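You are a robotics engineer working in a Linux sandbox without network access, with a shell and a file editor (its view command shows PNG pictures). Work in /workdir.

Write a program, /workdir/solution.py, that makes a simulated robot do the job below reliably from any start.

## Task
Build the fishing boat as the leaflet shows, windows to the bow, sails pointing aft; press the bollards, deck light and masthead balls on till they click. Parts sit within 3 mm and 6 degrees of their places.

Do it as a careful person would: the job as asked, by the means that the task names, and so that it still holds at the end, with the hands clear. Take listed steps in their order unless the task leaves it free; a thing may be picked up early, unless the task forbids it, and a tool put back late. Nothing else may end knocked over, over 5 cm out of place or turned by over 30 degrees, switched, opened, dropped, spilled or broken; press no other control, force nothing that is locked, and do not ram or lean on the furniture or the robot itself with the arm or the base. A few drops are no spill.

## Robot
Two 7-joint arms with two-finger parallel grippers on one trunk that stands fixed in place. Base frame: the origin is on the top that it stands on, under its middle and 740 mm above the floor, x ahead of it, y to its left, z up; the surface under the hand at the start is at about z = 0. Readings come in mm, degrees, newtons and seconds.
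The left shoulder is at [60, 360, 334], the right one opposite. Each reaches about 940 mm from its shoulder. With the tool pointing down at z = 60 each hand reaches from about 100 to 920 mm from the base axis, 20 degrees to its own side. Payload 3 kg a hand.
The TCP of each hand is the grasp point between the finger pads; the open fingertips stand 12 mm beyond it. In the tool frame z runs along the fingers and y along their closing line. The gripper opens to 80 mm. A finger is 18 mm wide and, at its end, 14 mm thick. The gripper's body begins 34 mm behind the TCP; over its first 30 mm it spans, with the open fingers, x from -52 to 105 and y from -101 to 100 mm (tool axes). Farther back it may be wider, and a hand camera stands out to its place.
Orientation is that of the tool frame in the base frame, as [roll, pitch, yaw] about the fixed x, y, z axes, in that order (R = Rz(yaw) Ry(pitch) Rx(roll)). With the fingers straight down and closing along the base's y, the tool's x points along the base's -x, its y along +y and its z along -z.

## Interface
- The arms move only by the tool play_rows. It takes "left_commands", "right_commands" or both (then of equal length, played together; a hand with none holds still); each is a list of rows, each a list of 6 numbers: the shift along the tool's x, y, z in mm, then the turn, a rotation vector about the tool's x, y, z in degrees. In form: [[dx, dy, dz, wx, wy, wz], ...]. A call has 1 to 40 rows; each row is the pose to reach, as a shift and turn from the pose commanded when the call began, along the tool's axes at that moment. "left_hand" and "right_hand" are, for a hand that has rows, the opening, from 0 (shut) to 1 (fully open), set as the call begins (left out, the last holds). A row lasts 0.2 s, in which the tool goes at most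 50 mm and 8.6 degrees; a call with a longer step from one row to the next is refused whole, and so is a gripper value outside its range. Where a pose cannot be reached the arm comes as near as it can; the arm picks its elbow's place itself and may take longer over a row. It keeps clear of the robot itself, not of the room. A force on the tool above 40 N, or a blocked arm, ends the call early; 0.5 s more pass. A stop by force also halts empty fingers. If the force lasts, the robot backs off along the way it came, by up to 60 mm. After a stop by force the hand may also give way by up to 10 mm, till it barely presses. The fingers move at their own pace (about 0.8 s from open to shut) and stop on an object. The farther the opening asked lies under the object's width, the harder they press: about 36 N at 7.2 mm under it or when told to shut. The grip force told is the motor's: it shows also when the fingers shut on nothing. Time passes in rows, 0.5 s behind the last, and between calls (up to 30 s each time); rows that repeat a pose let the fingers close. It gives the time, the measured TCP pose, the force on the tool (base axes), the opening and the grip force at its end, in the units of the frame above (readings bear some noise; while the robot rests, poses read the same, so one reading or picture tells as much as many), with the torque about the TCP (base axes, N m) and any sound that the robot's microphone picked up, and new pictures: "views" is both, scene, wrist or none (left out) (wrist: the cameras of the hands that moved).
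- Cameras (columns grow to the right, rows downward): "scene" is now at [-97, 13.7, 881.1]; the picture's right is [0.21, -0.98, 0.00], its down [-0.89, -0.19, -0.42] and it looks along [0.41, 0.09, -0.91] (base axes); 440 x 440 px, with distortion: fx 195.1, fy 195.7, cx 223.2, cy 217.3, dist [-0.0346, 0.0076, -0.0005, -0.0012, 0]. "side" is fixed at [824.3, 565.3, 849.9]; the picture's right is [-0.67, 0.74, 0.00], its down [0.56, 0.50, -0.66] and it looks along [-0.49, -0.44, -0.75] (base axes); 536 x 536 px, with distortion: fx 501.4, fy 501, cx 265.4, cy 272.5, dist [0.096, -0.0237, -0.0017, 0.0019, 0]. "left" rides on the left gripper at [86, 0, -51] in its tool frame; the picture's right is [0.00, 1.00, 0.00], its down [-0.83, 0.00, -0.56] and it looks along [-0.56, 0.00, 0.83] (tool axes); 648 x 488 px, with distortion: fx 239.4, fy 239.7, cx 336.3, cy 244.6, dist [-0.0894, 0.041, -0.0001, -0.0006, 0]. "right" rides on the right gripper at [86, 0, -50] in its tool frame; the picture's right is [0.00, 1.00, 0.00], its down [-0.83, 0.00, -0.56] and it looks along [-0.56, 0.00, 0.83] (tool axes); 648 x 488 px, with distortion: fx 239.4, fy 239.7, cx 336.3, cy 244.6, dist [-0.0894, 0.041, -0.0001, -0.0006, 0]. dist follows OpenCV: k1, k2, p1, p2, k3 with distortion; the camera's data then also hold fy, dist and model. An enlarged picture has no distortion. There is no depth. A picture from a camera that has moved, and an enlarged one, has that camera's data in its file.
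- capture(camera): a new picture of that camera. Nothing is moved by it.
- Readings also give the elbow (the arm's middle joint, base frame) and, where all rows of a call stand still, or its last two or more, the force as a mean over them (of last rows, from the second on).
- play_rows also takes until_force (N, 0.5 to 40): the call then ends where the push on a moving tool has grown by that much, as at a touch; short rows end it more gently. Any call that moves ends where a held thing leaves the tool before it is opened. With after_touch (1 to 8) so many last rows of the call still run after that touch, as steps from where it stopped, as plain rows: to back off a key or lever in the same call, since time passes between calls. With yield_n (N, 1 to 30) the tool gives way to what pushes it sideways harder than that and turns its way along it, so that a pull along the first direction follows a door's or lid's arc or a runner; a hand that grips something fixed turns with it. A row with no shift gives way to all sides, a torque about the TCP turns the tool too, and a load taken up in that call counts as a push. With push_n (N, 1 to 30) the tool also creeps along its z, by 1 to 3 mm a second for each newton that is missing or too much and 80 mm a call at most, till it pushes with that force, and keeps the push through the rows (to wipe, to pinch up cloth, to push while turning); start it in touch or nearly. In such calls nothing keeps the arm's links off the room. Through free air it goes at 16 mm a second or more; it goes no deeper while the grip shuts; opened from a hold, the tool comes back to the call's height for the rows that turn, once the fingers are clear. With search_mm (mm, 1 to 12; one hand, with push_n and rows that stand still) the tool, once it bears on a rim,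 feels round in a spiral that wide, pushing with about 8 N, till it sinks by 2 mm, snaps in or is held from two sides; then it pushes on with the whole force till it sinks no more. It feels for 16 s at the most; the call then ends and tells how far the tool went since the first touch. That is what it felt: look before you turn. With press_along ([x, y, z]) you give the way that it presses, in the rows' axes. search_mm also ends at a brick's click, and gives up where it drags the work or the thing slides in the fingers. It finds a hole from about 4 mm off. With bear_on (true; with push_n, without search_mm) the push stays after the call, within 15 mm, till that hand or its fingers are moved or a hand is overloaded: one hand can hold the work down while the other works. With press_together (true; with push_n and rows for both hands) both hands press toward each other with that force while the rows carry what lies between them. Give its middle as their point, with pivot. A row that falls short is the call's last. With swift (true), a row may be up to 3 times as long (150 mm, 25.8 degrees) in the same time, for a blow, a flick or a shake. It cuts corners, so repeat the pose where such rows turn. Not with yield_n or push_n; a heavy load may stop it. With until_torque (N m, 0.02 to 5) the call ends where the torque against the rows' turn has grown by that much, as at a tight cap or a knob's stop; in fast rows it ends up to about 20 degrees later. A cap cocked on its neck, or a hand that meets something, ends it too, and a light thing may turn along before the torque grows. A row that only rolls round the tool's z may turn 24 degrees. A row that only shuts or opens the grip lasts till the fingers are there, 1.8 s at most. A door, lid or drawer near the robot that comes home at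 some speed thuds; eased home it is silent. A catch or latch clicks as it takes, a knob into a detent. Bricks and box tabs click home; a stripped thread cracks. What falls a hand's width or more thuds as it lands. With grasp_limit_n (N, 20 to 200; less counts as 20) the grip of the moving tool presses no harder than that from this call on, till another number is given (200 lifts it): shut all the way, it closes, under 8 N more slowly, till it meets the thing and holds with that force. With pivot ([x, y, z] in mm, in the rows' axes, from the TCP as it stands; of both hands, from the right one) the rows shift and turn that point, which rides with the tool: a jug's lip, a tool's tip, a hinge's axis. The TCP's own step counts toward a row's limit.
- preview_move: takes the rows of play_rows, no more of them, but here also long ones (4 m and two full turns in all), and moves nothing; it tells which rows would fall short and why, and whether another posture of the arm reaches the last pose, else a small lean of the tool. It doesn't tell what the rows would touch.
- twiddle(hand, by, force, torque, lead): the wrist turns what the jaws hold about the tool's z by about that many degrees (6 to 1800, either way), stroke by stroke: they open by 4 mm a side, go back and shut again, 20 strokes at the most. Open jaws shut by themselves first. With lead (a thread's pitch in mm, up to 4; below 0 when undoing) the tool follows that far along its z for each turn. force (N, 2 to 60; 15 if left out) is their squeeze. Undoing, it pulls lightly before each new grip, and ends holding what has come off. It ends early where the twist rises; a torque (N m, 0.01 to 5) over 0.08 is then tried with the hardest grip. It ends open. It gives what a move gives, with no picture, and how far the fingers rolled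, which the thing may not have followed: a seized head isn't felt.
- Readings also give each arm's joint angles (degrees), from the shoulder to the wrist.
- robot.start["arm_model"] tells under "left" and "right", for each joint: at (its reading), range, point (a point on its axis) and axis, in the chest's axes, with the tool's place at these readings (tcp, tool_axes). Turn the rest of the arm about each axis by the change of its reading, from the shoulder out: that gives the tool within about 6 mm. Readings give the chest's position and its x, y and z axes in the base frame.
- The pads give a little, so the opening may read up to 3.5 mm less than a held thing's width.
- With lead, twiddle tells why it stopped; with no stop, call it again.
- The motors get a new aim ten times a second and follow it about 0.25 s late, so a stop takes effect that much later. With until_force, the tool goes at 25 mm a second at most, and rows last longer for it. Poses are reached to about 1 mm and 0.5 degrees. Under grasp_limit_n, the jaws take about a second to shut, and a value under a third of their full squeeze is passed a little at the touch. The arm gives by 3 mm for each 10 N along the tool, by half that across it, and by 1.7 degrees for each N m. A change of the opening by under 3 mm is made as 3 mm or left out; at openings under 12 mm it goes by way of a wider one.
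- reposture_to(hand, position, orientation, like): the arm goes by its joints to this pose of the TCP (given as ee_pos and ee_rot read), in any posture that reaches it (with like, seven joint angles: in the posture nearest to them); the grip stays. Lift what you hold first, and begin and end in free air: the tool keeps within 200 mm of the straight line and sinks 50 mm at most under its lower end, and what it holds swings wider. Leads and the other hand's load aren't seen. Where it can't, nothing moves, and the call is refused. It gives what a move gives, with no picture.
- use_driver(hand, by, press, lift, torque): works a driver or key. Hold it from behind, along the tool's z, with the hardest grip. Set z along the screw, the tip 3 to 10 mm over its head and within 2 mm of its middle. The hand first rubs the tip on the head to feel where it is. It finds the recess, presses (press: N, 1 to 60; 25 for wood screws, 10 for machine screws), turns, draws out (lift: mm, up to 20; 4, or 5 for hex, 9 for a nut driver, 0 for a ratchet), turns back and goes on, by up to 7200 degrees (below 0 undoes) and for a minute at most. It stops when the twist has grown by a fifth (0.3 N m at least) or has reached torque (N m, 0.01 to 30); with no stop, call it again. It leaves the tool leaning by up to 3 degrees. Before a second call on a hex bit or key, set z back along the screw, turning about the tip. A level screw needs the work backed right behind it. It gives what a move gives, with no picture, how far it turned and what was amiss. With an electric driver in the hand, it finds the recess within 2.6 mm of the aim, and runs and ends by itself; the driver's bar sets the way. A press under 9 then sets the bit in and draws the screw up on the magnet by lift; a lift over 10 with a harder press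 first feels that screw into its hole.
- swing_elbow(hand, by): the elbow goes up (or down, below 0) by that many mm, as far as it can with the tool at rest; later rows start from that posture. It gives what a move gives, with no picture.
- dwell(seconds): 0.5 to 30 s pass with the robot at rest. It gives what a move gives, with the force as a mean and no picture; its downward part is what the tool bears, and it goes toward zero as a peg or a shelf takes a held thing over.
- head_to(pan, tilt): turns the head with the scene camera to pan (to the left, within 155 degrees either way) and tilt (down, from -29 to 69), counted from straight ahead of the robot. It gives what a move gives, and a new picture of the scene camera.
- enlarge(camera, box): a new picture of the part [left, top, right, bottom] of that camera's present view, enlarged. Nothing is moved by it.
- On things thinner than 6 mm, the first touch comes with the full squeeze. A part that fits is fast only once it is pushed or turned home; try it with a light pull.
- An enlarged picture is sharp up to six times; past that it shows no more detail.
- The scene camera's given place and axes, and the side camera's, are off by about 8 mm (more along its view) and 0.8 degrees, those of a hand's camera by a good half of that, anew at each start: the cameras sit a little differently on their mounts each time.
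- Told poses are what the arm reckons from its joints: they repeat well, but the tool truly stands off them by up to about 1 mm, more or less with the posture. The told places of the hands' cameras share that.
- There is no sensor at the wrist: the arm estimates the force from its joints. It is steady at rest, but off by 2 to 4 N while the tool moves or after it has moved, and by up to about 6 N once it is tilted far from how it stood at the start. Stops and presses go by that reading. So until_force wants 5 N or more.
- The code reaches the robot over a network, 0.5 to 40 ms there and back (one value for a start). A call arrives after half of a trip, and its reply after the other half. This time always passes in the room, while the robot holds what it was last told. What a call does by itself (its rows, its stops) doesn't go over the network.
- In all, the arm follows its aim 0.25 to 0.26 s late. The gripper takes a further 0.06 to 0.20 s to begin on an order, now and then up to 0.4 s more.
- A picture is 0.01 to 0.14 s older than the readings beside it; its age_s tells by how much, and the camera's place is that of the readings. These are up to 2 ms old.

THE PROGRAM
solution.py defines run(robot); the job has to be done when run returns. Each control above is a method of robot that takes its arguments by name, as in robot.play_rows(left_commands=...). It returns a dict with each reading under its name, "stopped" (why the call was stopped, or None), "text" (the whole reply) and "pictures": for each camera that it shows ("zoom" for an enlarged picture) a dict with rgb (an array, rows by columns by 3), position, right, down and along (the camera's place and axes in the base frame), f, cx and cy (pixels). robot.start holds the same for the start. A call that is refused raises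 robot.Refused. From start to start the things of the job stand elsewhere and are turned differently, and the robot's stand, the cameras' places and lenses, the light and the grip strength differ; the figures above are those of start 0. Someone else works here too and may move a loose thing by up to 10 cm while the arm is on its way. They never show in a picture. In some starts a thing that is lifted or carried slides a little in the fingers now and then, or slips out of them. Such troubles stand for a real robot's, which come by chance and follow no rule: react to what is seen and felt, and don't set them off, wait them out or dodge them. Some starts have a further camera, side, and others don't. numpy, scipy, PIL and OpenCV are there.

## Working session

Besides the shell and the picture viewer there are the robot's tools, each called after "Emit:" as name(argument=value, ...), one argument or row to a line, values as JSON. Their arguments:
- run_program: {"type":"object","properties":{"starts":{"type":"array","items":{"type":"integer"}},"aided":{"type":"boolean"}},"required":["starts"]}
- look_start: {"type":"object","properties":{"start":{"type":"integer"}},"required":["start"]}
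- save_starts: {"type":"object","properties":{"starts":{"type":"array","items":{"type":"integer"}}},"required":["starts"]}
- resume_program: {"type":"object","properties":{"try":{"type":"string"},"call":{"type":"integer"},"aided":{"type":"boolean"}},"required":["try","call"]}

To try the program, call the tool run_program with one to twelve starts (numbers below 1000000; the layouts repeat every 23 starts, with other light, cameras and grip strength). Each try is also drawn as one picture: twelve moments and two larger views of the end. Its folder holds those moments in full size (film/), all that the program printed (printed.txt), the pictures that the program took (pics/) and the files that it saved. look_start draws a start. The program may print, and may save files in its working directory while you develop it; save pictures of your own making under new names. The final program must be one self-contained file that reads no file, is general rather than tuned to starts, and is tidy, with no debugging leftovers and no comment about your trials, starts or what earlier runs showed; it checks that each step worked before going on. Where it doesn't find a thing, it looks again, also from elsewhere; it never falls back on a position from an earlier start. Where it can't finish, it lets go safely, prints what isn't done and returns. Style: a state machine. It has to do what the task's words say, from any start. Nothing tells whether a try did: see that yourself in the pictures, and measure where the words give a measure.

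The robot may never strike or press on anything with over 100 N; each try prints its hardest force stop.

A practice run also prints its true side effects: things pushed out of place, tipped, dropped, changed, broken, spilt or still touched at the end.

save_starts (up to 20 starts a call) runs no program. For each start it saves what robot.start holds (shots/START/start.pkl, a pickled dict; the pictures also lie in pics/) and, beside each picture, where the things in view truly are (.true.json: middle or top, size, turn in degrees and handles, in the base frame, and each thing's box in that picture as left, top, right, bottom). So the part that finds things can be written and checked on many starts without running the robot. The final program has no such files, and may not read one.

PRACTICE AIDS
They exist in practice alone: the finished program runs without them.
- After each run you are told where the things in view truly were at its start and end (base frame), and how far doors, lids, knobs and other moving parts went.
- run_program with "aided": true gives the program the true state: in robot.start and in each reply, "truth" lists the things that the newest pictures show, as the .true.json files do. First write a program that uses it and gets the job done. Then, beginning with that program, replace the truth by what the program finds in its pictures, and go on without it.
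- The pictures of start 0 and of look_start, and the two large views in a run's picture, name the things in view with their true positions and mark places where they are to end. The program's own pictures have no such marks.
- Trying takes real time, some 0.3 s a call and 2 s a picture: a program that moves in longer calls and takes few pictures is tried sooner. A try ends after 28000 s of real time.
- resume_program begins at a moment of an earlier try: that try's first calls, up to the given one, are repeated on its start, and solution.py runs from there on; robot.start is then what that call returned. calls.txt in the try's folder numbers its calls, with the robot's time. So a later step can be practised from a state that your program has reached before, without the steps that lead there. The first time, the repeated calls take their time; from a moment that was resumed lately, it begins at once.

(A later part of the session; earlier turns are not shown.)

```bash
cd /workdir && cat src/e_arm.py | sed -n 1,75p; sed -n 135,165p src/f_world.py; python3 - <<'E'
import cv2,glob,numpy as np
a=cv2.imread('shots/3/pics/000_side.png'); b=cv2.imread('shots/3/pics/000_left.png')
a=cv2.resize(a,(650,650)); b=cv2.resize(b,(863,650)); cv2.imwrite('v/a.png',np.hstack([a,b]))
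E
```

```text
# ---------------------------------------------------------------- the arms' kinematics

UPPER_ARM = np.array([82.5, 0.0, 316.0])
FOREARM = np.array([-82.5, 0.0, 384.0])
WRIST_TO_TOOL = np.array([-88.0, 0.0, 207.0])
FINGERS_DOWN = np.diag([-1.0, 1.0, -1.0])
CAMERA_MOUNT = frame([86, 0, -51], rotation=spin([0, -34, 0]) @ spin([0, 0, 90]))
TOOL = 6
FINGERTIP = 12.0

# A sphere that rides on a link. It has to keep `room` from things, and the robot keeps it a `berth` from itself.
# `jaw` tells which way the gripper's opening moves it.
SPHERE = np.dtype([("link", int), ("at", float, 3), ("radius", float), ("room", float), ("berth", float),
                   ("jaw", float)])
# The right arm as rods of spheres: link, the rod's two ends in that link's axes, radius, room, berth.
ARM_RODS = [
    (0, (0, 0, -190), (0, 0, -120), 60, 0, 34), (0, (0, -10, -80), (0, -78, 0), 58, 0, 34),
    (1, (0, 78, 0), (0, 10, 80), 58, 0, 34), (1, (0, 0, 120), (0, 0, 190), 58, 8, 34),
    (2, (0, 0, 215), (35, 20, 270), 58, 10, 36), (2, (82, 20, 316), (82, 62, 316), 56, 10, 36),
    (3, (0, -20, 0), (0, -62, 0), 56, 10, 36), (3, (-40, -25, 45), (-82, 0, 100), 58, 10, 36),
    (4, (0, 0, -250), (0, 10, -210), 58, 10, 36), (4, (0, 50, -185), (0, 55, -175), 45, 10, 36),
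    (4, (0, 76, -150), (0, 94, -45), 34, 10, 36), (4, (0, 45, 0), (0, 82, 0), 50, 10, 36),
    (5, (0, 0, 0), (-45, 0, 0), 50, 8, 36), (5, (-88, 0, -42), (-88, 0, 25), 47, 8, 36),
    (6, (0, 0, -145), (0, 0, -130), 46, 6, 34),
    *((6, (12 * x, 45 * y, -127), (9 * x, 66 * y, -123), 24, 4, 34) for x in (1, -1) for y in (1, -1)),
    (6, (0, -80, -98), (0, 80, -98), 23, 3, 35), (6, (0, -81, -76), (0, 81, -76), 23, 3, 35),
    (6, (0, -82, -55), (0, 82, -55), 21, 2, 35), (6, (-10, -93, -42), (-10, 93, -42), 8, 2, 35),
    (6, (10, -93, -42), (10, 93, -42), 8, 2, 35), (6, (-42, -10, -50), (-42, 10, -50), 12, 1, 33),
    (6, (-40, 0, -60), (-40, 0, -72), 18, 1, 33), (6, (35, 0, -97), (72, 0, -70), 10, 4, 26),
    (6, (87, -4, -55), (87, 4, -55), 21, 4, 26),
]
# One finger's spheres: x, y from the pad's face, z, radius.
FINGER_SPHERES = ([(x, y, z, 3) for x in (-6, 0, 6) for y in (3, 11) for z in (-3, 3, 9)]
                  + [(x, y, z, 6.5) for x in (-4, 4) for y, z in ((12, -9), (16, -16), (19, -23), (19, -30))])
SPHERES = np.array(
    [(link, centre, radius, room, berth, 0) for link, a, b, radius, room, berth in ARM_RODS
     for centre in np.linspace(a, b, 1 + math.ceil(math.dist(a, b) / (0.9 * radius)))]
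    + [(TOOL, (x, jaw * y, z), radius, 1, 35, jaw) for jaw in (1, -1) for x, y, z, radius in FINGER_SPHERES], SPHERE)
HAND = SPHERES[SPHERES["link"] == TOOL]


def hand_centres(poses, openings):
    """Where the hand's spheres are (n, spheres, 3) at the tool poses."""
    at = np.tile(HAND["at"], (len(poses), 1, 1))
    at[..., 1] += np.multiply.outer(openings, HAND["jaw"]) / 2
    return at @ poses[:, :3, :3].transpose(0, 2, 1) + poses[:, None, :3, 3]


def finger_shape():
    """One finger as its camera sees it, the pad's face at y = 0."""
    side = [(8.8, -5.1), (8.8, 8.7), (7.9, 10.8), (5.8, 11.7)]
    outline = side + [(-x, z) for x, z in side[::-1]]
    stem = np.array([rectangle(18, 7.3, -5.1, 0, 11.9), rectangle(21, 13.7, -22.4, 0, 18.9),
                     rectangle(21, 13.7, -35, 0, 18.9)])
    return Shape([plate(outline, 0, 9.5)], plain=[plate(outline, 9.5, 14.3), stem], step=0.5)


FINGER = finger_shape()
PALM = Shape(plain=[block(40, 202, -120, -34)])


def finger_poses(opening):
    return [frame(yaw=yaw) @ frame([0, opening / 2, 0]) for yaw in (0, 180)]


def turns(axis, degrees):
    """Rotation matrices about the y (1) or z (2) axis for an array of angles."""
    angle = np.radians(degrees)
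    out = np.zeros(angle.shape + (3, 3))
    a, b = (axis + 1) % 3, (axis + 2) % 3
    out[..., axis, axis] = 1
    out[..., a, a] = out[..., b, b] = np.cos(angle)
    out[..., b, a], out[..., a, b] = np.sin(angle), -np.sin(angle)
    return out

        other = self.other(arm)
        beside = other.centres(self.postures[other] if idle is None else idle, other.bulk)
        big = (radii > 6) | (spheres["room"] == 0)
        room = np.minimum(self.room(centres[:, link > 1], spheres[link > 1], skip),
                          separation(centres[:, big], shy[big], beside, other.bulk["radius"] + 6))
        upper, fore, hand = link < 3, link == 4, big & (link == TOOL)
        wrist = big & (link > 3) & ((link > 4) | (spheres["at"][:, 2] > -100))
        folds = np.min([(self.table[1, 1] - centres[:, link < 2, 1] - (radii + spheres["room"])[link < 2]).min(1),
                        separation(centres[:, wrist], shy[wrist], centres[:, upper], radii[upper] + 4),
                        separation(centres[:, hand], radii[hand], centres[:, fore], radii[fore] - 4)], 0)
        return np.where(folds < 0, np.minimum(folds, room), room)

    def forget_refusals(self):
        self.refused = {arm: [] for arm in self.arms}

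    def untried(self, arm, q, apart):
        """Which postures lie that many degrees from all that have proved to be of no use."""
        return np.all(np.abs(q[:, None] - np.reshape(self.refused[arm], (-1, 7))).max(2) > apart, 1)


class Router:
    """Finds an arm's way to a posture, straight in the joints from stop to stop.

    It grows a tree of postures from either end till the two meet, and makes do with less room as it goes on.
    """

    STRIDE = 22.0       # mm between the postures that are checked

    def __init__(self, world, arm, goal, spheres, skip=()):
        self.world, self.arm, self.spheres, self.skip = world, arm, spheres, skip
        self.ends = np.array([world.postures[arm], goal])
```

View /workdir/v/a.png

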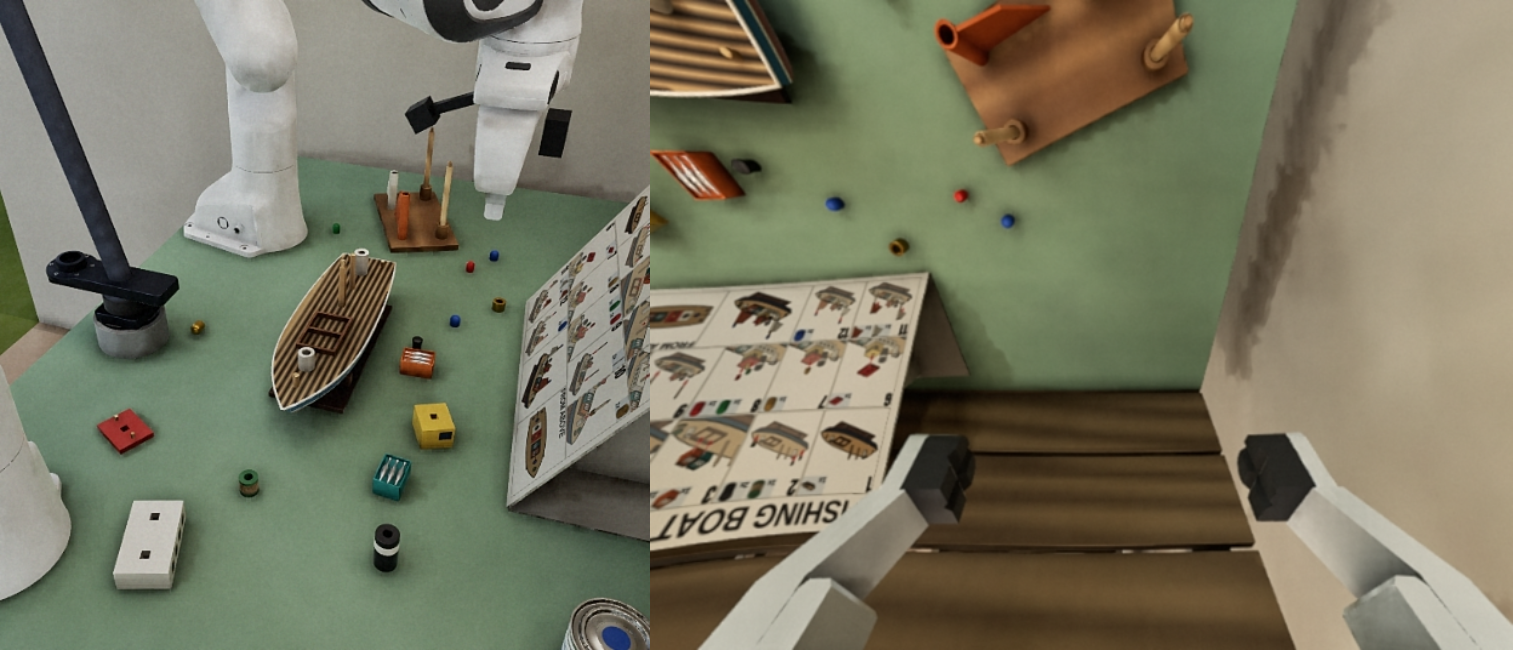

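```bash
cd /workdir && cat > dev/q10.py <<'E'
import sys; B_=sys.argv[1:]; sys.argv=['x']; __name__='m'; exec(open('/workdir/dev/p2.py').read())
b=load(B_[0]); W=b.world; P=b.planner; step=next(s for s in STEPS if B_[1] in s.name); part=W.parts[step]
rng=np.random.default_rng(0)
def make(o):
    yaw,tilt,roll,h,off,sh=o.T; n=0*yaw
    aims=nudges(np.c_[np.tile(part.pose[:3,3],(len(o),1))+np.c_[n,n,h],n,n,yaw])
    return aims@nudges(np.c_[off,sh,n,roll,n,n])@frame(rotation=FINGERS_DOWN)@nudges(np.outer(tilt,np.eye(6)[4]))@inverse(PAD_MIDDLE),part.kind.widths[0]+8+2*np.abs(sh)
with P.ahead(b.todo,step):
  for ylo in range(0,360,30):
    lo,hi=np.array([(ylo,-90,-float(B_[2]),4,-9,-30),(ylo+30,90,float(B_[2]),19,9,30)])
    o=rng.uniform(lo,hi,(3000,6))
    for sc in .1*.75**np.arange(10):
        T,op=make(o); r=W.room(hand_centres(T,op),HAND,[],10); k=np.argsort(-r)[:30]; best=(o[k[0]],r[k[0]],T[k[0]])
        o=np.clip(np.repeat(o[k],15,0)+rng.normal(0,sc,(450,6))*(hi-lo),lo,hi)
    arms=[]
    for arm in W.arms:
        i,q=arm.postures(best[2][None]); arms.append(max((W.arm_room(arm,q,arm.bulk,[part],idle).max() for idle in P.idles(arm)),default=-99) if len(q) else None)
    _print(np.round(best[0]),'room %.1f'%best[1],arms)
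E
python3 dev/q10.py 29_3 green 16;echo; python3 dev/q10.py 29_3 green 35
```

```text
Traceback (most recent call last):
  File "/workdir/dev/q10.py", line 1, in <module>
    import sys; B_=sys.argv[1:]; sys.argv=['x']; __name__='m'; exec(open('/workdir/dev/p2.py').read())
                                                               ~~~~^^^^^^^^^^^^^^^^^^^^^^^^^^^^^^^^^^^
  File "<string>", line 1, in <module>
  File "<string>", line 5, in <module>
  File "/workdir/dev/_all.py", line 663, in <module>
    kind: Kind
AttributeError: 'NoneType' object has no attribute '__dict__'. Did you mean: '__dir__'?
Traceback (most recent call last):
  File "/workdir/dev/q10.py", line 1, in <module>
    import sys; B_=sys.argv[1:]; sys.argv=['x']; __name__='m'; exec(open('/workdir/dev/p2.py').read())
                                                               ~~~~^^^^^^^^^^^^^^^^^^^^^^^^^^^^^^^^^^^
  File "<string>", line 1, in <module>
  File "<string>", line 5, in <module>
  File "/workdir/dev/_all.py", line 663, in <module>
    kind: Kind
AttributeError: 'NoneType' object has no attribute '__dict__'. Did you mean: '__dir__'?
```

```bash
cd /workdir && sed -i "1s/__name__='m'; //" dev/q10.py && python3 dev/q10.py 29_3 green 16;echo; python3 dev/q10.py 29_3 green 35
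```

```text
[ 12.  35. -12.  19.   8.  30.] room -3.3 [None, np.float64(-3.348023032263278)]
[ 50.  24.  11.  19.  -1. -28.] room -1.6 [None, np.float64(-1.5956885502562237)]
[ 75.  50. -15.  17.   9.  -5.] room -10.5 [None, np.float64(-10.475905180421034)]
[ 90.  49. -16.  15.   9. -30.] room -11.3 [None, np.float64(-11.342365387232283)]
[150. -35.  -5.  19.  -9.   3.] room -7.3 [np.float64(-7.2508533401603295), np.float64(-7.25085334016028)]
[161. -24.  11.  19.  -9.   5.] room -1.1 [np.float64(-2.4743124655598194), np.float64(-1.0943065832765484)]
[201. -16.  16.  19.  -9. -30.] room -6.4 [None, np.float64(-6.3700179036544355)]
[232. -12.  -8.  19.  -9.  13.] room -3.9 [np.float64(-48.801581506625794), np.float64(-3.8771135834515675)]
[240. -27.  15.  18.   3.  26.] room -7.2 [None, np.float64(-7.150793548347238)]
[293.  69.  16.  18.   9.  30.] room -16.3 [np.float64(-44.880799247126625), np.float64(-44.880799247126625)]
[330.  32.  11.  19.   8.  30.] room -3.5 [np.float64(-3.485153010492443), np.float64(-3.485153010492443)]
[337.  29.  -6.  18.   8.  10.] room -3.0 [np.float64(-2.9779398821604275), np.float64(-2.977939882160406)]

[ 13.  35. -12.  19.   9.  29.] room -3.4 [None, np.float64(-3.41182303669925)]
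[ 51.  22.  10.  19.   2. -30.] room -1.1 [None, np.float64(-1.0919305055228676)]
[ 87.  53. -20.  19.   9. -21.] room -7.4 [None, np.float64(-7.30399865456269)]
[ 90.  54. -21.  18.   8. -22.] room -8.9 [None, np.float64(-7.711284577193339)]
[150. -34.  -7.  19.  -9.   3.] room -6.8 [np.float64(-5.769559446184587), np.float64(-5.769559446184537)]
[161. -24.  13.  19.  -9.   6.] room -1.3 [np.float64(-8.605648652066122), np.float64(-1.323965528349298)]
[200. -14.  17.  18.  -9. -30.] room -7.2 [None, np.float64(-6.485536198068093)]
[233. -13.   1.  19.  -9.  22.] room -4.2 [None, np.float64(-4.213489710637678)]
[240. -26.  14.  15.   2.  27.] room -7.8 [None, np.float64(-7.7553860876975556)]
[300.  57.  23.  17.   9.  20.] room -14.5 [np.float64(-14.478557480978912), np.float64(-14.478557480978912)]
[330.  36.  12.  18.   3.  30.] room -4.4 [np.float64(-4.417666313004375), np.float64(-4.417666313004418)]
[332.  33.  10.  19.   9.  30.] room -3.0 [np.float64(-2.9803431378575667), np.float64(-2.9803431378575667)]
```

```bash
cd /workdir && python3 - <<'E'
import sys; sys.path.insert(0,'dev'); from ed import *
f='src/j_builder.py'
sub(f,"""        self.cramped = None  ""","""        self.put_off = set()        # the steps that there is no way to do till something else has been cleared away
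        self.cramped = None  """)
sub(f,"""    def step(self):
        return self.todo[0]
""","""    def step(self):
        \"\"\"The leaflet's next step, passing over those that are put off and those that build on them.\"\"\"
        free = (step for k, step in enumerate(self.todo) if step not in self.put_off
                and all(math.dist(step.seat[:2], under.seat[:2]) > 25 for under in self.todo[:k]))
        return next(free, self.todo[0])
""")
sub(f,"""        for step in self.todo[1:]:
            transfer = self.cramped""","""        for step in self.todo[1:]:
            transfer = self.cramped""")
sub(f,"""        if not self.transfer:
            self.world.forget_refusals()
            self.attempts += ATTEMPTS // 4
            raise Trouble(f"no way to bring the {self.step.name} to its place")
""","""        if not self.transfer:
            step = self.step
            if not any(self.world.refused.values()):
                self.put_off.add(step)
            self.world.forget_refusals()
            self.attempts += ATTEMPTS // 5
            raise Trouble(f"no way to bring the {step.name} to its place")
""")
sub(f,"""        self.todo.pop(0)
        self.attempts = 0
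""","""        self.todo.remove(step)
        self.attempts, self.put_off = 0, set()
""")
f='dev/tail.py'
sub(f,"d['step']=b.todo[0].name if b.todo","d['step']=b.step.name if b.todo")
sub(f,"step=b.todo[0].name if getattr","step=b.step.name if getattr")
f='dev/p2.py'
sub(f,"tries=0; W.parts[b.step].put(W.hull.pose@frame(b.step.seat),W.hull); b.todo.pop(0)","""s=b.step
        if T is None and (not only or only in s.name) and s not in b.put_off: b.put_off.add(s); continue
        tries=0; W.parts[s].put(W.hull.pose@frame(s.seat),W.hull); b.todo.remove(s); b.put_off=set()""")
E
python3 build.py dev/tail.py dev/opt.py; timeout 560 python3 dev/p2.py v green 29_3 | cut -c1-170
```

```text
29_3 green side lam NONE 2.0s 
29_3 green side lam NONE 1.3s 
29_3 green side lam NONE 1.3s 
29_3 green side lam NONE 1.3s 
29_3 green side lam ASIDE green side lamp right cost 20.4 (pick 16.1 place 2.8) w13/31 grip [-3.4 -0.  15.4][0, 3, 0, 4, 0, -3] tilt 48 slant 48/48 q [68. 59.  4. 68. 53.
29_3 green side lam right cost 4.4 (pick 1.7 place 2.8) w13/25 grip [ 0.   0.  14.5] tilt 0 slant 0/0 q [ 21.   7.  -0. 155.   0.  18.  35.] -> [ 68.   4.  -2. 136.   0. 
29_3 total 8s
```

```bash
cd /workdir && for d in runs/0{1[5-9],2*}_*; do grep -B40 "slipped out" $d/log.txt 2>/dev/null | grep -E "== |slipped" | grep -B1 slipped | grep "==" | sed "s|^|$(basename $d) |"; done | cut -c1-80; for d in runs/0{1[5-9],2*}_*; do echo -n "$(basename $d | sed 's/_start/_/'):$(grep -c '== take' $d/log.txt 2>/dev/null) "; done
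```

```text
020_start1 [133] == take winch drum t=175
020_start1 [681] == carry white sail t=798
021_start5 [200] == take teal fish load t=240
021_start9 [65] == take winch drum t=79
021_start9 [192] == take teal fish load t=216
023_start21 [510] == carry mast collar t=610
023_start4 [204] == carry teal fish load t=238
029_start21 [204] == carry deckhouse t=247
029_start4 [282] == take wheelhouse t=340
029_start4 [363] == take deck light t=459
015_1: 016_0: 017_11: 018_11: 019_11: 020_0:12 020_1:21 020_2:12 020_9:2 021_0:21 021_1:18 021_2:3 021_4:3 021_5:23 021_9:17 022_10:2 022_11:2 022_12:2 022_2:3 022_3:4 022_4:1 022_6:2 022_7:2 022_8:2 022_9:3 023_10:20 023_12:21 023_14:22 023_21:18 023_3:14 023_4:11 023_6:6 023_7:11 023_8:17 023_9:0 024_3: 024_4: 024_9: 025_9: 026_4: 027_4: 028_5: 029_0:6 029_1:20 029_11:20 029_2:21 029_21:21 029_3:14 029_4:23 029_5:27 029_6:21 029_7:19 029_8:25 029_9:23 
```

```bash
cd /workdir && grep -n "topples\|reversible\|\.rests\b\|\.rests(" src/*.py | cut -c1-170; sed -n 270,296p src/i_scout.py; cat src/a_geometry.py | sed -n 1,98p | grep -E "^def |\"\"\"" | cut -c1-140
```

```text
src/d_kit.py:65:    topples: bool = False           # left loose, it rather lies than stands
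src/d_kit.py:66:    reversible: bool = False        # it is the same upside down
src/d_kit.py:93:        if self.topples or self.reversible:
src/d_kit.py:94:            ways = ways[1::-1] if self.topples else ways[:2]
src/d_kit.py:121:             widths=(22,), holds=(13, 16), grippable=(0, 22), reversible=True)
src/d_kit.py:134:                  ("gold",), widths=(16,), holds=(11, 13), grippable=(0, 15), clicks=True, topples=True)
src/d_kit.py:138:              widths=(19,), holds=(10,), grippable=(0, 16), reversible=True)
src/g_plan.py:150:        return self.rests(self.world.other(arm))[::3]
src/g_plan.py:237:        rests = [rest @ turn for rest, _ in part.kind.rests if lean_of(rest) < 135
src/i_scout.py:310:        return kind.rests if kind in self.tumbled else kind.rests[:1 + kind.topples]
src/i_scout.py:320:                             self.rests(kind), floor)
src/i_scout.py:388:            rests = sorted(self.rests(part.kind), key=lambda rest: rest[0][2, :3] @ part.pose[2, :3] < 0.7)
src/j_builder.py:88:        for rest in self.planner.rests(hand.arm) if posture is None else [posture]:
            if part.pose is not None and np.linalg.norm(part.pose[:3, 3] - view.eye) < 450:
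                points = carry(part.pose, (part.shape.corners + part.shape.middle) / 2)
                shown = view.shows(points, self.world.screens([part]), 3)
                if shown.mean() > 0.7 and view.sample(view.mask("table"), points[shown]).mean() > 0.8:
                    part.local = None

    def patches(self, view, foreign, floor, counts):
        """A halved picture's patches of a part's size, of the floor's points that count: (point, radius)."""
        where = np.argwhere(foreign)
        points = view.ground(2.0 * where[:, ::-1], floor + SPOT_HEIGHT * bool(floor))
        rays = points - view.eye
        asked = np.linalg.norm(rays[:, :2], axis=1) < -1.6 * rays[:, 2]
        asked[asked] = counts(points[asked])
        asked[asked] = view.shows(points[asked], self.world.screens(), 3.5)
        foreign[tuple(where.T)] = asked
        labels, count = ndimage.label(ndimage.binary_dilation(foreign))
        found = []
        for label in range(1, count + 1):
            pixels = 2.0 * np.argwhere(foreign & (labels == label))[:, ::-1]
            points = view.ground(pixels, floor + SPOT_HEIGHT)
            point = (points.min(0) + points.max(0)) / 2
            pixel = 2 * (point - view.eye) @ view.pose[:3, 2] / view.focal[0]
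            breadth = pixel + 4 * np.sqrt(abs(np.linalg.eigvalsh(np.cov(points[:, :2].T, bias=True))[0]))
            radius = np.linalg.norm(points - point, axis=1).max()
            if len(points) * pixel ** 2 > 45 and breadth > 7 and radius < 95 and view.within(pixels, 6).all():
                found.append((point, radius))
        return sorted(found, key=lambda spot: -spot[1])
def frame(xyz=(0, 0, 0), yaw=0.0, rotation=None):
    """A 4x4 pose from a position and a yaw in degrees, or a rotation matrix."""
def spin(degrees):
    """The rotation matrix of a rotation vector."""
def spin_of(rotation):
    """The rotation vector of a rotation matrix or pose."""
def nudge(six):
    """The pose made of a shift and a rotation vector."""
def nudges(sixes):
    """The poses made of rows of a shift and a rotation vector."""
def six_of(pose):
    """A pose as a shift and a rotation vector."""
def shifted(pose, by):
    """The pose moved along the base axes."""
def raised(poses, heights, lean=0.0):
    """The poses moved up; with a lean, they also draw back against the way that their z points."""
def inverse(pose):
def carry(pose, points):
    """Points taken from a pose's own axes into its parent's."""
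def unit(vectors):
def wrap(degrees, period=360.0):
def yaw_of(pose):
def lean_of(pose):
    """The angle between a pose's z axis and the vertical."""
def gap(a, b):
    """The distance between the origins of two poses."""
def angle(a, b):
    """The turn between two poses."""
def grid(*axes):
def span(reach, step):
    """Values from -reach to reach that include zero."""
```

```bash
cd /workdir && python3 - <<'E'
import sys; sys.path.insert(0,'dev'); from ed import *
f='src/d_kit.py'
sub(f,"""    topples: bool = False           # left loose, it rather lies than stands
    reversible: bool = False        # it is the same upside down
""","""    ways: tuple = (STANDS, LIES, UPENDED)   # how it can rest on a table, the likeliest first
    corner: tuple = ()              # (x, z) of a corner by which it can be gripped against its round, edge to edge
""")
between(f,"        (width, length), height = (*self.widths, 0)[:2]","def lamp(","""        (width, length), height = (*self.widths, 0)[:2], self.shape.high[2]
        sides = [*((frame(yaw=skew), width, length, self.grippable) for skew in self.skews),
                 (frame(yaw=90), length, width, self.grippable)]
        if self.corner:
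            x, z = self.corner
            sides.append((frame([(width / 2 + x) / 2, 0, 0], 90), width / 2 - x + 1, 0, (z - 3.5, z + 3.5)))
        else:
            sides.append((frame(height / 2 * UP, rotation=spin(ON_STARBOARD)), height, 0, (-2.5, 2.5)))
        return [side for side in sides if 0 < side[1] < 65]

    @functools.cached_property
    def rests(self):
        \"\"\"For each of its ways, once it has settled: (pose with its middle over the origin, period).\"\"\"
        rests = []
        for way in self.ways:
            poses = [frame(rotation=spin([0, slope, 0]) @ spin(way)) @ frame(-self.shape.middle)
                     for slope in span(20 * (way != STANDS), 0.5)]
            poses = [shifted(pose, -carry(pose, self.shape.corners)[:, 2].min() * UP) for pose in poses]
            rests.append((min(poses, key=lambda pose: carry(pose, self.shape.middle)[2]),
                          self.period if way in (STANDS, UPENDED) else 360))
        return rests


""")
sub(f,"""RACK_TOP = 12.0
""","""RACK_TOP = 12.0
# The turns in which a part can rest on a table.
STANDS, UPENDED, LIES, ON_STERN = (0, 0, 0), (180, 0, 0), (0, 90, 0), (0, -90, 0)
ON_PORT, ON_STARBOARD = (-90, 0, 0), (90, 0, 0)
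BOX_WAYS = (STANDS, LIES, UPENDED, ON_PORT)
""")
sub(f,"""def sail_shape(height, foot, head):
    web = plate([(-7, 6), (-foot, 7), (-head[0], head[1]), (-7, height - 2)], -1.5, 1.5)
    return Shape([lathe([(8, 0), (8, height)]), web], [circle(6.3, height)])


""","")
sub(f,"""def fish_load(colour):""","""def sail(colour, height, foot, head, holds):
    web = plate([(-7, 6), (-foot, 7), head, (-7, height - 2)], -1.5, 1.5)
    return Kind(Shape([lathe([(8, 0), (8, height)]), web], [circle(6.3, height)]), (colour,), 360, (16,), holds,
                (0, height), (0, 22, -22), ways=(ON_PORT, ON_STARBOARD), corner=head)


def fish_load(colour):""")
sub(f,"""(0, 24), pegged=False, tokens=[((x, 0, 20), UP) for x in (-9, 0, 9)],
                flip=(180, 0, 0))""","""(0, 24), pegged=False, ways=BOX_WAYS,
                tokens=[((x, 0, 20), UP) for x in (-9, 0, 9)], flip=UPENDED)""")
sub(f,"grippable=(0, 22), reversible=True)","grippable=(0, 22), ways=(STANDS, LIES))")
sub(f,"grippable=(0, 16), reversible=True)","grippable=(0, 16), ways=(STANDS, LIES))")
sub(f,"clicks=True, topples=True)","clicks=True, ways=(LIES, STANDS))")
sub(f,"180, (54, 90), (20, 25), (0, 26))","180, (54, 90), (20, 25), (0, 26), ways=BOX_WAYS)")
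sub(f,"(22, 28), (0, 32),\n","(22, 28), (0, 32),\n                  ways=(*BOX_WAYS, ON_STARBOARD, ON_STERN),\n")
sub(f,"holds=(112, 122), grippable=(0, 130))","holds=(112, 122), grippable=(0, 130), ways=(LIES,))")
sub(f,"(58, 46), (9,), (0, 8))","(58, 46), (9,), (0, 8), ways=(STANDS, UPENDED))")
between(f,"ORANGE_SAIL = Kind","BALL = ","""ORANGE_SAIL = sail("orange", 85, 78, (-43, 71), (76, 82))
WHITE_SAIL = sail("white", 72, 56, (-31, 59.5), (66, 72))
""")
f='src/i_scout.py'
sub(f,"""        return kind.rests if kind in self.tumbled else kind.rests[:1 + kind.topples]""","""        return kind.rests[:1 + kind.ways.index(STANDS)] if STANDS in kind.ways and kind not in self.tumbled else kind.rests""")
sub(f,"np.arange(0, period or 1, 6)]","np.arange(0, period or 1, 6 if kind.shape.radius < 55 else 3)]")
sub(f,"        world, sail = self.world, next(step for step in STEPS if step.on is mast and step.racked)","        world, sail = self.world, next(step for step in STEPS if step.on is mast and step.racked)")
f='src/g_plan.py'
sub(f,"        if abs(z) < 0.1:","        if abs(z) < 0.15:")
sub(f,"""    found["cost"] = (np.abs(tilt) / 7 + np.abs(height - np.clip(kind.holds[0], *heights)) / 7 + (0.3 if length else 1.5) * (axes[1, 1] < 1)
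                     + np.abs(offset)""","""    unusual = 0.3 * (axes[1, 1] < 1) if length else 5 * np.sqrt(1 - axes[1, 1])
    found["cost"] = (np.abs(tilt) / 7 + np.abs(height - np.clip(kind.holds[0], *heights)) / 7 + unusual
                     + np.abs(offset)""")
f='src/j_builder.py'
sub(f,"if not transfer and not step.racked and gap(","if not transfer and parts[step].parent is None and gap(")
E
python3 build.py dev/tail.py dev/opt.py && cat > dev/q11.py <<'E'
import sys; B_=sys.argv[1:]; sys.argv=['x']; exec(open('/workdir/dev/p2.py').read())
for k in dict.fromkeys(s.kind for s in STEPS): _print(kname(k),[(round(lean_of(r),1),round(carry(r,k.shape.middle)[2],1),p) for r,p in k.rests])
b=load('29_1'); W=b.world; P=b.planner; rng=np.random.default_rng(1)
for name in('fore mast','aft mast','orange sail','white sail'):
  step=next(s for s in STEPS if s.name==name); part=W.parts[step]
  for k in range(4):
    with P.ahead(b.todo,step), W.supposing({part:(frame([rng.uniform(200,420),rng.uniform(290,350),0],rng.uniform(0,360))@part.kind.rests[k%len(part.kind.rests)][0],None)}):
        t0=time.time(); T=P.transfer(part,P.seats(step)); _print(name,pp(part.pose),tr(T).split(' q ')[0],'%.1fs'%(time.time()-t0))
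E
python3 dev/q11.py 2>&1 | sed 's/np.float64//g' | cut -c1-180
```

```text
winch drum [(0.0, (11.0), 0.0), (90.0, (11.0), 360)]
port bollard [(0.0, (9.1), 0.0), (86.0, (7.0), 360), (180.0, (9.1), 0.0)]
orange fish load [(0.0, (12.0), 180), (90.0, (15.9), 360), (180.0, (12.0), 180), (90.0, (21.8), 360)]
teal fish load [(0.0, (12.0), 180), (90.0, (15.9), 360), (180.0, (12.0), 180), (90.0, (21.8), 360)]
deckhouse [(0.0, (13.0), 180), (90.0, (44.8), 360), (180.0, (13.0), 180), (90.0, (26.8), 360)]
smokestack [(0.0, (23.0), 0.0), (90.0, (12.6), 360), (180.0, (23.0), 0.0)]
wheelhouse [(0.0, (16.0), 360), (90.0, (20.0), 360), (180.0, (16.0), 360), (90.0, (23.0), 360), (90.0, (23.0), 360), (90.0, (20.0), 360)]
cabin roof [(0.0, (7.5), 180), (180.0, (7.5), 180)]
deck light [(90.0, (8.0), 360), (0.0, (10.0), 0.0)]
red side lamp [(0.0, (8.4), 0.0), (90.0, (6.5), 360), (180.0, (8.4), 0.0)]
green side lamp [(0.0, (8.4), 0.0), (90.0, (6.5), 360), (180.0, (8.4), 0.0)]
fore mast [(90.0, (5.0), 360)]
mast collar [(0.0, (7.9), 0.0), (90.0, (9.6), 360)]
orange sail [(90.0, (5.2), 360), (90.0, (5.2), 360)]
white sail [(90.0, (5.3), 360), (90.0, (5.3), 360)]
fore masthead ball [(0.0, (8.2), 0.0), (90.0, (7.4), 360), (180.0, (8.2), 0.0)]
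fore mast (269.53 292.10 5.00 | yaw 51.9 lean 90.0) NONE 0.6s
fore mast (470.56 276.37 5.00 | yaw 152.4 lean 90.0) NONE 0.0s
fore mast (448.53 335.95 5.00 | yaw -162.1 lean 90.0) NONE 0.0s
fore mast (273.87 351.78 5.00 | yaw -166.3 lean 90.0) NONE 0.0s
aft mast (295.44 271.37 5.00 | yaw 109.2 lean 90.0) NONE 0.0s
aft mast (357.03 258.13 5.00 | yaw 145.1 lean 90.0) right cost 11.8 (pick 8.5 place 2.9) w10/22 grip [ -8.6   0.  122. ] tilt 90 slant 0/90 0.2s
aft mast (244.60 375.54 5.00 | yaw -89.9 lean 90.0) NONE 0.0s
aft mast (192.40 327.54 5.00 | yaw -6.9 lean 90.0) NONE 0.3s
orange sail (366.95 365.63 7.98 | yaw -165.2 lean 90.0) NONE 0.0s
orange sail (303.17 334.83 7.98 | yaw -10.8 lean 90.0) NONE 0.1s
orange sail (258.86 302.85 7.98 | yaw -135.5 lean 90.0) NONE 0.0s
orange sail (422.26 346.34 7.98 | yaw -29.8 lean 90.0) NONE 0.0s
white sail (194.74 362.57 7.97 | yaw 165.4 lean 90.0) NONE 0.0s
white sail (256.82 331.06 7.97 | yaw -53.1 lean 90.0) NONE 0.0s
white sail (312.80 266.20 7.97 | yaw -57.6 lean 90.0) NONE 0.0s
white sail (348.54 297.50 7.97 | yaw -88.9 lean 90.0) right cost 24.8 (pick 14.2 place 10.2) w40/52 grip [-10.6   8.1  67. ] tilt 75 slant 15/75 0.3s
```

```bash
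cd /workdir && cat > dev/q11.py <<'E'
import sys; B_=sys.argv[1:]; sys.argv=['x']; exec(open('/workdir/dev/p2.py').read())
rng=np.random.default_rng(1)
for run in B_:
 b=load(run); W=b.world; P=b.planner
 for name in('fore mast','aft mast','orange sail','white sail'):
  step=next(s for s in STEPS if s.name==name); part=W.parts[step]
  for k in range(3):
    with P.ahead(b.todo,step):
      while 1:
        pose=frame([rng.uniform(180,470),rng.uniform(100,480),0],rng.uniform(0,360))@part.kind.rests[k%len(part.kind.rests)][0]
        if W.clearance(carry(pose,part.shape.surface(8)),50,[part]).min()>15: break
      with W.supposing({part:(pose,None)}):
        t0=time.time(); g=P.square_picks(part); T=P.transfer(part,P.seats(step)); msg=tr(T).split(' q ')[0]
        if T is None: T=P.staging(b.todo,step,b.scout.cells); msg+=' | '+tr(T).split(' q ')[0]
        _print(name[:6],np.round(carry(pose,part.shape.middle)[:2]),len(g),msg,'%.0fs'%(time.time()-t0),flush=True)
E
timeout 570 python3 dev/q11.py 29_1 29_6 2>&1 | cut -c1-170
```

```text
fore m [276. 400.] 12 left cost 13.2 (pick 11.9 place 1.3) w10/22 grip [ -9.8  -0.  123. ] tilt 75 slant 15/75 0s
fore m [239. 200.] 0 NONE | ASIDE fore mast right cost 31.5 (pick 18.8 place 12.3) w10/68 grip [-10.    0.   98.4][13, 15, 3, 9, 0, -41] tilt 102 slant 12/12 4s
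fore m [261. 284.] 2 NONE | ASIDE fore mast right cost 21.0 (pick 8.2 place 12.4) w10/27 grip [ -9.7  -0.  108.6][0, 1, 0, 0, 0, 14] tilt 96 slant 6/6 4s
aft ma [198. 344.] 7 right cost 10.3 (pick 8.2 place 1.6) w10/22 grip [ -8.6   0.  122. ] tilt 90 slant 0/90 0s
aft ma [223. 411.] 0 NONE | ASIDE fore mast left cost 29.3 (pick 16.5 place 12.8) w10/30 grip [ -9.9   0.  102.2][-1, 2, 0, 6, 0, 20] tilt 106 slant 16/16 4s
aft ma [242. 343.] 8 right cost 10.7 (pick 7.8 place 2.4) w10/22 grip [ -8.6   0.  122. ] tilt 90 slant 0/90 0s
orange [251. 392.] 3 NONE | ASIDE orange sail left cost 28.4 (pick 15.7 place 12.7) w52/66 grip [-16.8  -8.8  70.6][0, -1, 0, 0, 0, 0] tilt 128 slant 38/38 4s
orange [228. 243.] 0 NONE | ASIDE orange sail right cost 26.1 (pick 13.4 place 12.2) w52/70 grip [-16.8   8.8  74.5][0, 0, 0, -2, 0, 13] tilt 90 slant 2/0 4s
orange [182. 200.] 4 right cost 14.0 (pick 11.1 place 2.3) w52/64 grip [-16.9  -8.2  77. ] tilt 75 slant 15/75 0s
white  [211. 341.] 0 NONE | ASIDE white sail left cost 40.0 (pick 25.0 place 15.1) w40/66 grip [-10.6  -8.4  57.2][1, -3, 1, -23, 0, 20] tilt 139 slant 49/49 2s
white  [279. 307.] 2 NONE | ASIDE white sail right cost 22.6 (pick 10.0 place 12.1) w40/52 grip [-10.7   7.   62.6][0, 0, 0, 0, 0, 0] tilt 90 slant 0/0 5s
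white  [201. 198.] 0 NONE | ASIDE white sail right cost 22.8 (pick 9.9 place 12.4) w40/53 grip [-10.6  -7.9  62.7][0, 0, 0, 1, 0, 1] tilt 90 slant 2/0 3s
fore m [460. 253.] 14 left cost 4.8 (pick 3.2 place 1.0) w10/22 grip [ -8.6   0.  112. ] tilt 90 slant 0/90 0s
fore m [424. 248.] 15 left cost 5.1 (pick 3.0 place 1.6) w10/22 grip [ -9.8  -0.  113. ] tilt 75 slant 15/75 0s
fore m [238. 476.] 3 NONE | ASIDE fore mast left cost 24.8 (pick 11.7 place 12.6) w10/25 grip [ -9.8   0.  110.9][0, 0, 0, -3, 0, 13] tilt 97 slant 7/7 4s
aft ma [284. 344.] 9 NONE | ASIDE fore mast right cost 19.6 (pick 7.7 place 11.9) w10/24 grip [ -9.6  -0.  110. ][0, -1, 0, 0, 0, -2] tilt 98 slant 8/8 5s
aft ma [442. 106.] 0 NONE | ASIDE fore mast right cost 18.8 (pick 7.2 place 11.6) w10/67 grip [ -9.5   0.  111.9][-1, -22, 0, -1, 0, -3] tilt 89 slant 1/1 4s
aft ma [470. 200.] 3 NONE | ASIDE fore mast right cost 15.9 (pick 4.2 place 11.7) w10/26 grip [-10.   0. 112.][0, 2, 0, 3, 0, -3] tilt 91 slant 3/1 3s
orange [292. 401.] 5 NONE | NONE 30s
orange [263. 397.] 7 left cost 16.7 (pick 13.9 place 2.2) w52/64 grip [-16.9   8.2  77. ] tilt 75 slant 15/75 0s
orange [202. 466.] 0 NONE | NONE 14s
white  [420. 124.] 0 NONE | NONE 27s
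white  [434. 259.] 4 right cost 13.5 (pick 10.1 place 3.3) w40/52 grip [-10.7   6.9  66. ] tilt 90 slant 0/90 0s
white  [399. 125.] 0 NONE | NONE 20s
```

```bash
cd /workdir && for r in 020_start1 021_start5 021_start9 023_start21 023_start4 029_start21 029_start4; do grep -B3 "slipped out" runs/$r/log.txt | grep -E "rows|STOPPED" | tail -2 | sed 's/  */ /g' | cut -c1-190 | sed "s/^/$r/"; done
```

```text
020_start1 [139] r rows7 [ 0.4 -0.1 -75.6 0. 0. 0. ] -> [375.2, -221.4, 72.8] F [0.0, -1.0, -0.7] w 0.0 25.8 stopped in row 6 (right hand): the held thing left the tool; the commanded pose is now the 
020_start1 [682] STOPPED reposture_to stopped (left hand): the held thing left the tool; the commanded pose is now the measured one
021_start5 [205] l rows1 [0. 0. 0. 0. 0. 0.] left_hand=0.0 -> [430.7, -81.2, 25.8] F [-2.0, -0.2, 0.6] w 43.3 26.2 
021_start5 [206] l rows7 [ 0.1 0. -75.3 0. 0. 0. ] -> [430.0, -80.7, 81.2] F [-2.4, -0.6, -3.8] w 15.2 0.0 stopped in row 6 (left hand): the held thing left the tool; the commanded pose is now the mea
021_start9 [197] r rows1 [0. 0. 0. 0. 0. 0.] right_hand=0.0 -> [469.5, -170.8, 25.6] F [-1.2, 0.1, 1.5] w 43.2 30.7 
021_start9 [198] r rows7 [ -0.3 -0.4 -75. 0. 0. 0. ] -> [469.2, -170.5, 63.0] F [-0.5, 1.1, -0.2] w 0.3 0.0 stopped in row 4 (right hand): the held thing left the tool; the commanded pose is now the m
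023_start21 [511] STOPPED reposture_to stopped (right hand): the held thing left the tool; the commanded pose is now the measured one
023_start4 [206] STOPPED reposture_to stopped (right hand): the held thing left the tool; the commanded pose is now the measured one
029_start21 [205] STOPPED reposture_to stopped (right hand): the held thing left the tool; the commanded pose is now the measured one
029_start4 [368] r rows1 [0. 0. 0. 0. 0. 0.] right_hand=0.0 -> [181.7, -395.1, 15.3] F [1.2, 0.7, 2.3] w 14.8 39.1 
029_start4 [369] r rows7 [ 45.6 0.2 -62.5 0. 0. 0. ] -> [195.2, -393.3, 65.3] F [0.8, -1.0, 1.0] w 0.0 28.4 stopped in row 5 (right hand): the held thing left the tool; the commanded pose is now the m
```

```bash
cd /workdir && python3 - <<'E'
import sys; sys.path.insert(0,'dev'); from ed import *
f='src/d_kit.py'
sub(f,"""                 (frame(yaw=90), length, width, self.grippable)]
""","""                 (frame(yaw=90), length, width, self.grippable),
                 (frame(height / 2 * UP, rotation=spin(ON_STARBOARD)), height, 0, (-2.5, 2.5))]
""")
sub(f,"""        else:
            sides.append((frame(height / 2 * UP, rotation=spin(ON_STARBOARD)), height, 0, (-2.5, 2.5)))
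        return [side for side in sides if 0 < side[1] < 65]""","""        return [side for side in sides if 0 < side[1] <= 72]""")
f='src/g_plan.py'
between(f,"    def seats(self, step):","    def free_spots","""    def seats(self, step):
        \"\"\"The targets on the boat for a step. A sail that has fallen may first go on its mast turned.\"\"\"
        turns_ = likenesses(step.kind)
        detours = np.zeros(len(turns_))
        if step.kind.swivels and self.world.parts[step].parent is None:
            turns_, detours = [frame(yaw=yaw) for yaw in (0, 50, -50, 100, -100, 145, -145)], [0, *[15] * 6]
        early = np.repeat(np.array(step.early, float), len(turns_))
        poses = np.tile(self.world.hull.pose @ frame(step.seat) @ turns_, (len(step.early), 1, 1))
        return Targets(raised(poses, early), early / 12 + np.tile(detours, len(step.early)),
                       np.maximum(step.slide + HOVER - early, 50))

""")
f='src/j_builder.py'
sub(f,"""        self.seat = self.scout.measure_seat(hand, self.step, wide)
""","""        self.seat = self.scout.measure_seat(hand, self.step, wide)
        if self.step.kind.swivels:
            self.seat = self.seat @ frame(yaw=50 * round(yaw_of(inverse(self.seat) @ self.target) / 50))
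""")
sub(f,"""    def can_rest(self, hand, rest):""","""    @property
    def target(self):
        return self.transfer.targets.poses[self.transfer.place.index]

    def can_rest(self, hand, rest):""")
sub(f,"""        hand, part, transfer = self.hand, self.part, self.transfer
        rest = transfer.targets.poses[transfer.place.index]
""","""        hand, part, transfer, rest = self.hand, self.part, self.transfer, self.target
""")
sub(f,"""        target = self.transfer.targets.poses[self.transfer.place.index]
        return max(target[2, 3] - self.seat[2, 3], 0) + 0.6""","""        return max(self.target[2, 3] - self.seat[2, 3], 0) + 0.6""")
sub('src/g_plan.py',"(0, 50, -50, 100, -100, 145, -145)","(0, 50, -50, 100, -100, 150, -150)")
E
python3 build.py dev/tail.py dev/opt.py; cat dev/opt.py; timeout 500 python3 dev/q11.py 29_1 29_6 2>&1 | grep -E "^(orange|white)" | cut -c1-150
```

```text
OPT['stop']=None
ATTEMPTS=24
orange [251. 392.] 3 NONE | ASIDE orange sail left cost 28.4 (pick 15.7 place 12.7) w52/66 grip [-16.8  -8.8  70.6][0, -1, 0, 0, 0, 0] tilt 128 slant 
orange [228. 243.] 0 NONE | ASIDE orange sail right cost 26.1 (pick 13.4 place 12.2) w52/70 grip [-16.8   8.8  74.5][0, 0, 0, -2, 0, 13] tilt 90 slant
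orange [182. 200.] 4 right cost 14.0 (pick 11.1 place 2.3) w52/64 grip [-16.9  -8.2  77. ] tilt 75 slant 15/75 0s
white  [211. 341.] 0 NONE | ASIDE white sail right cost 36.0 (pick 22.4 place 13.2) w72/80 grip [-3.8 -7.8 36. ][0, 0, 0, 0, 0, 0] tilt 90 slant 43/43
white  [279. 307.] 2 right cost 31.3 (pick 13.2 place 17.6) w40/52 grip [-10.7   6.9  66. ] tilt 90 slant 0/90 0s
white  [201. 198.] 0 NONE | ASIDE white sail right cost 22.9 (pick 10.0 place 12.4) w40/52 grip [-10.7  -7.4  63. ][0, 0, 0, -1, 0, 1] tilt 90 slant 1
orange [292. 401.] 5 left cost 34.5 (pick 16.7 place 17.2) w52/64 grip [-17.  -7.  76.] tilt 90 slant 0/90 0s
orange [263. 397.] 7 left cost 16.7 (pick 13.9 place 2.2) w52/64 grip [-16.9   8.2  77. ] tilt 75 slant 15/75 0s
orange [202. 466.] 0 NONE | ASIDE orange sail left cost 36.3 (pick 23.1 place 12.7) w52/75 grip [-16.8  -9.   69.2][0, -1, 0, -16, 0, 21] tilt 129 sla
white  [420. 124.] 0 NONE | ASIDE white sail right cost 21.9 (pick 10.3 place 11.6) w72/80 grip [ 0.7 -7.4 36. ][0, 0, 0, 0, 0, 0] tilt 90 slant 0/0 3
white  [434. 259.] 7 right cost 13.5 (pick 10.1 place 3.3) w40/52 grip [-10.7   6.9  66. ] tilt 90 slant 0/90 0s
white  [399. 125.] 0 NONE | ASIDE white sail right cost 26.5 (pick 14.6 place 11.9) w40/57 grip [-10.5  -8.7  56. ][0, 0, 0, -3, 0, -10] tilt 103 slan
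```

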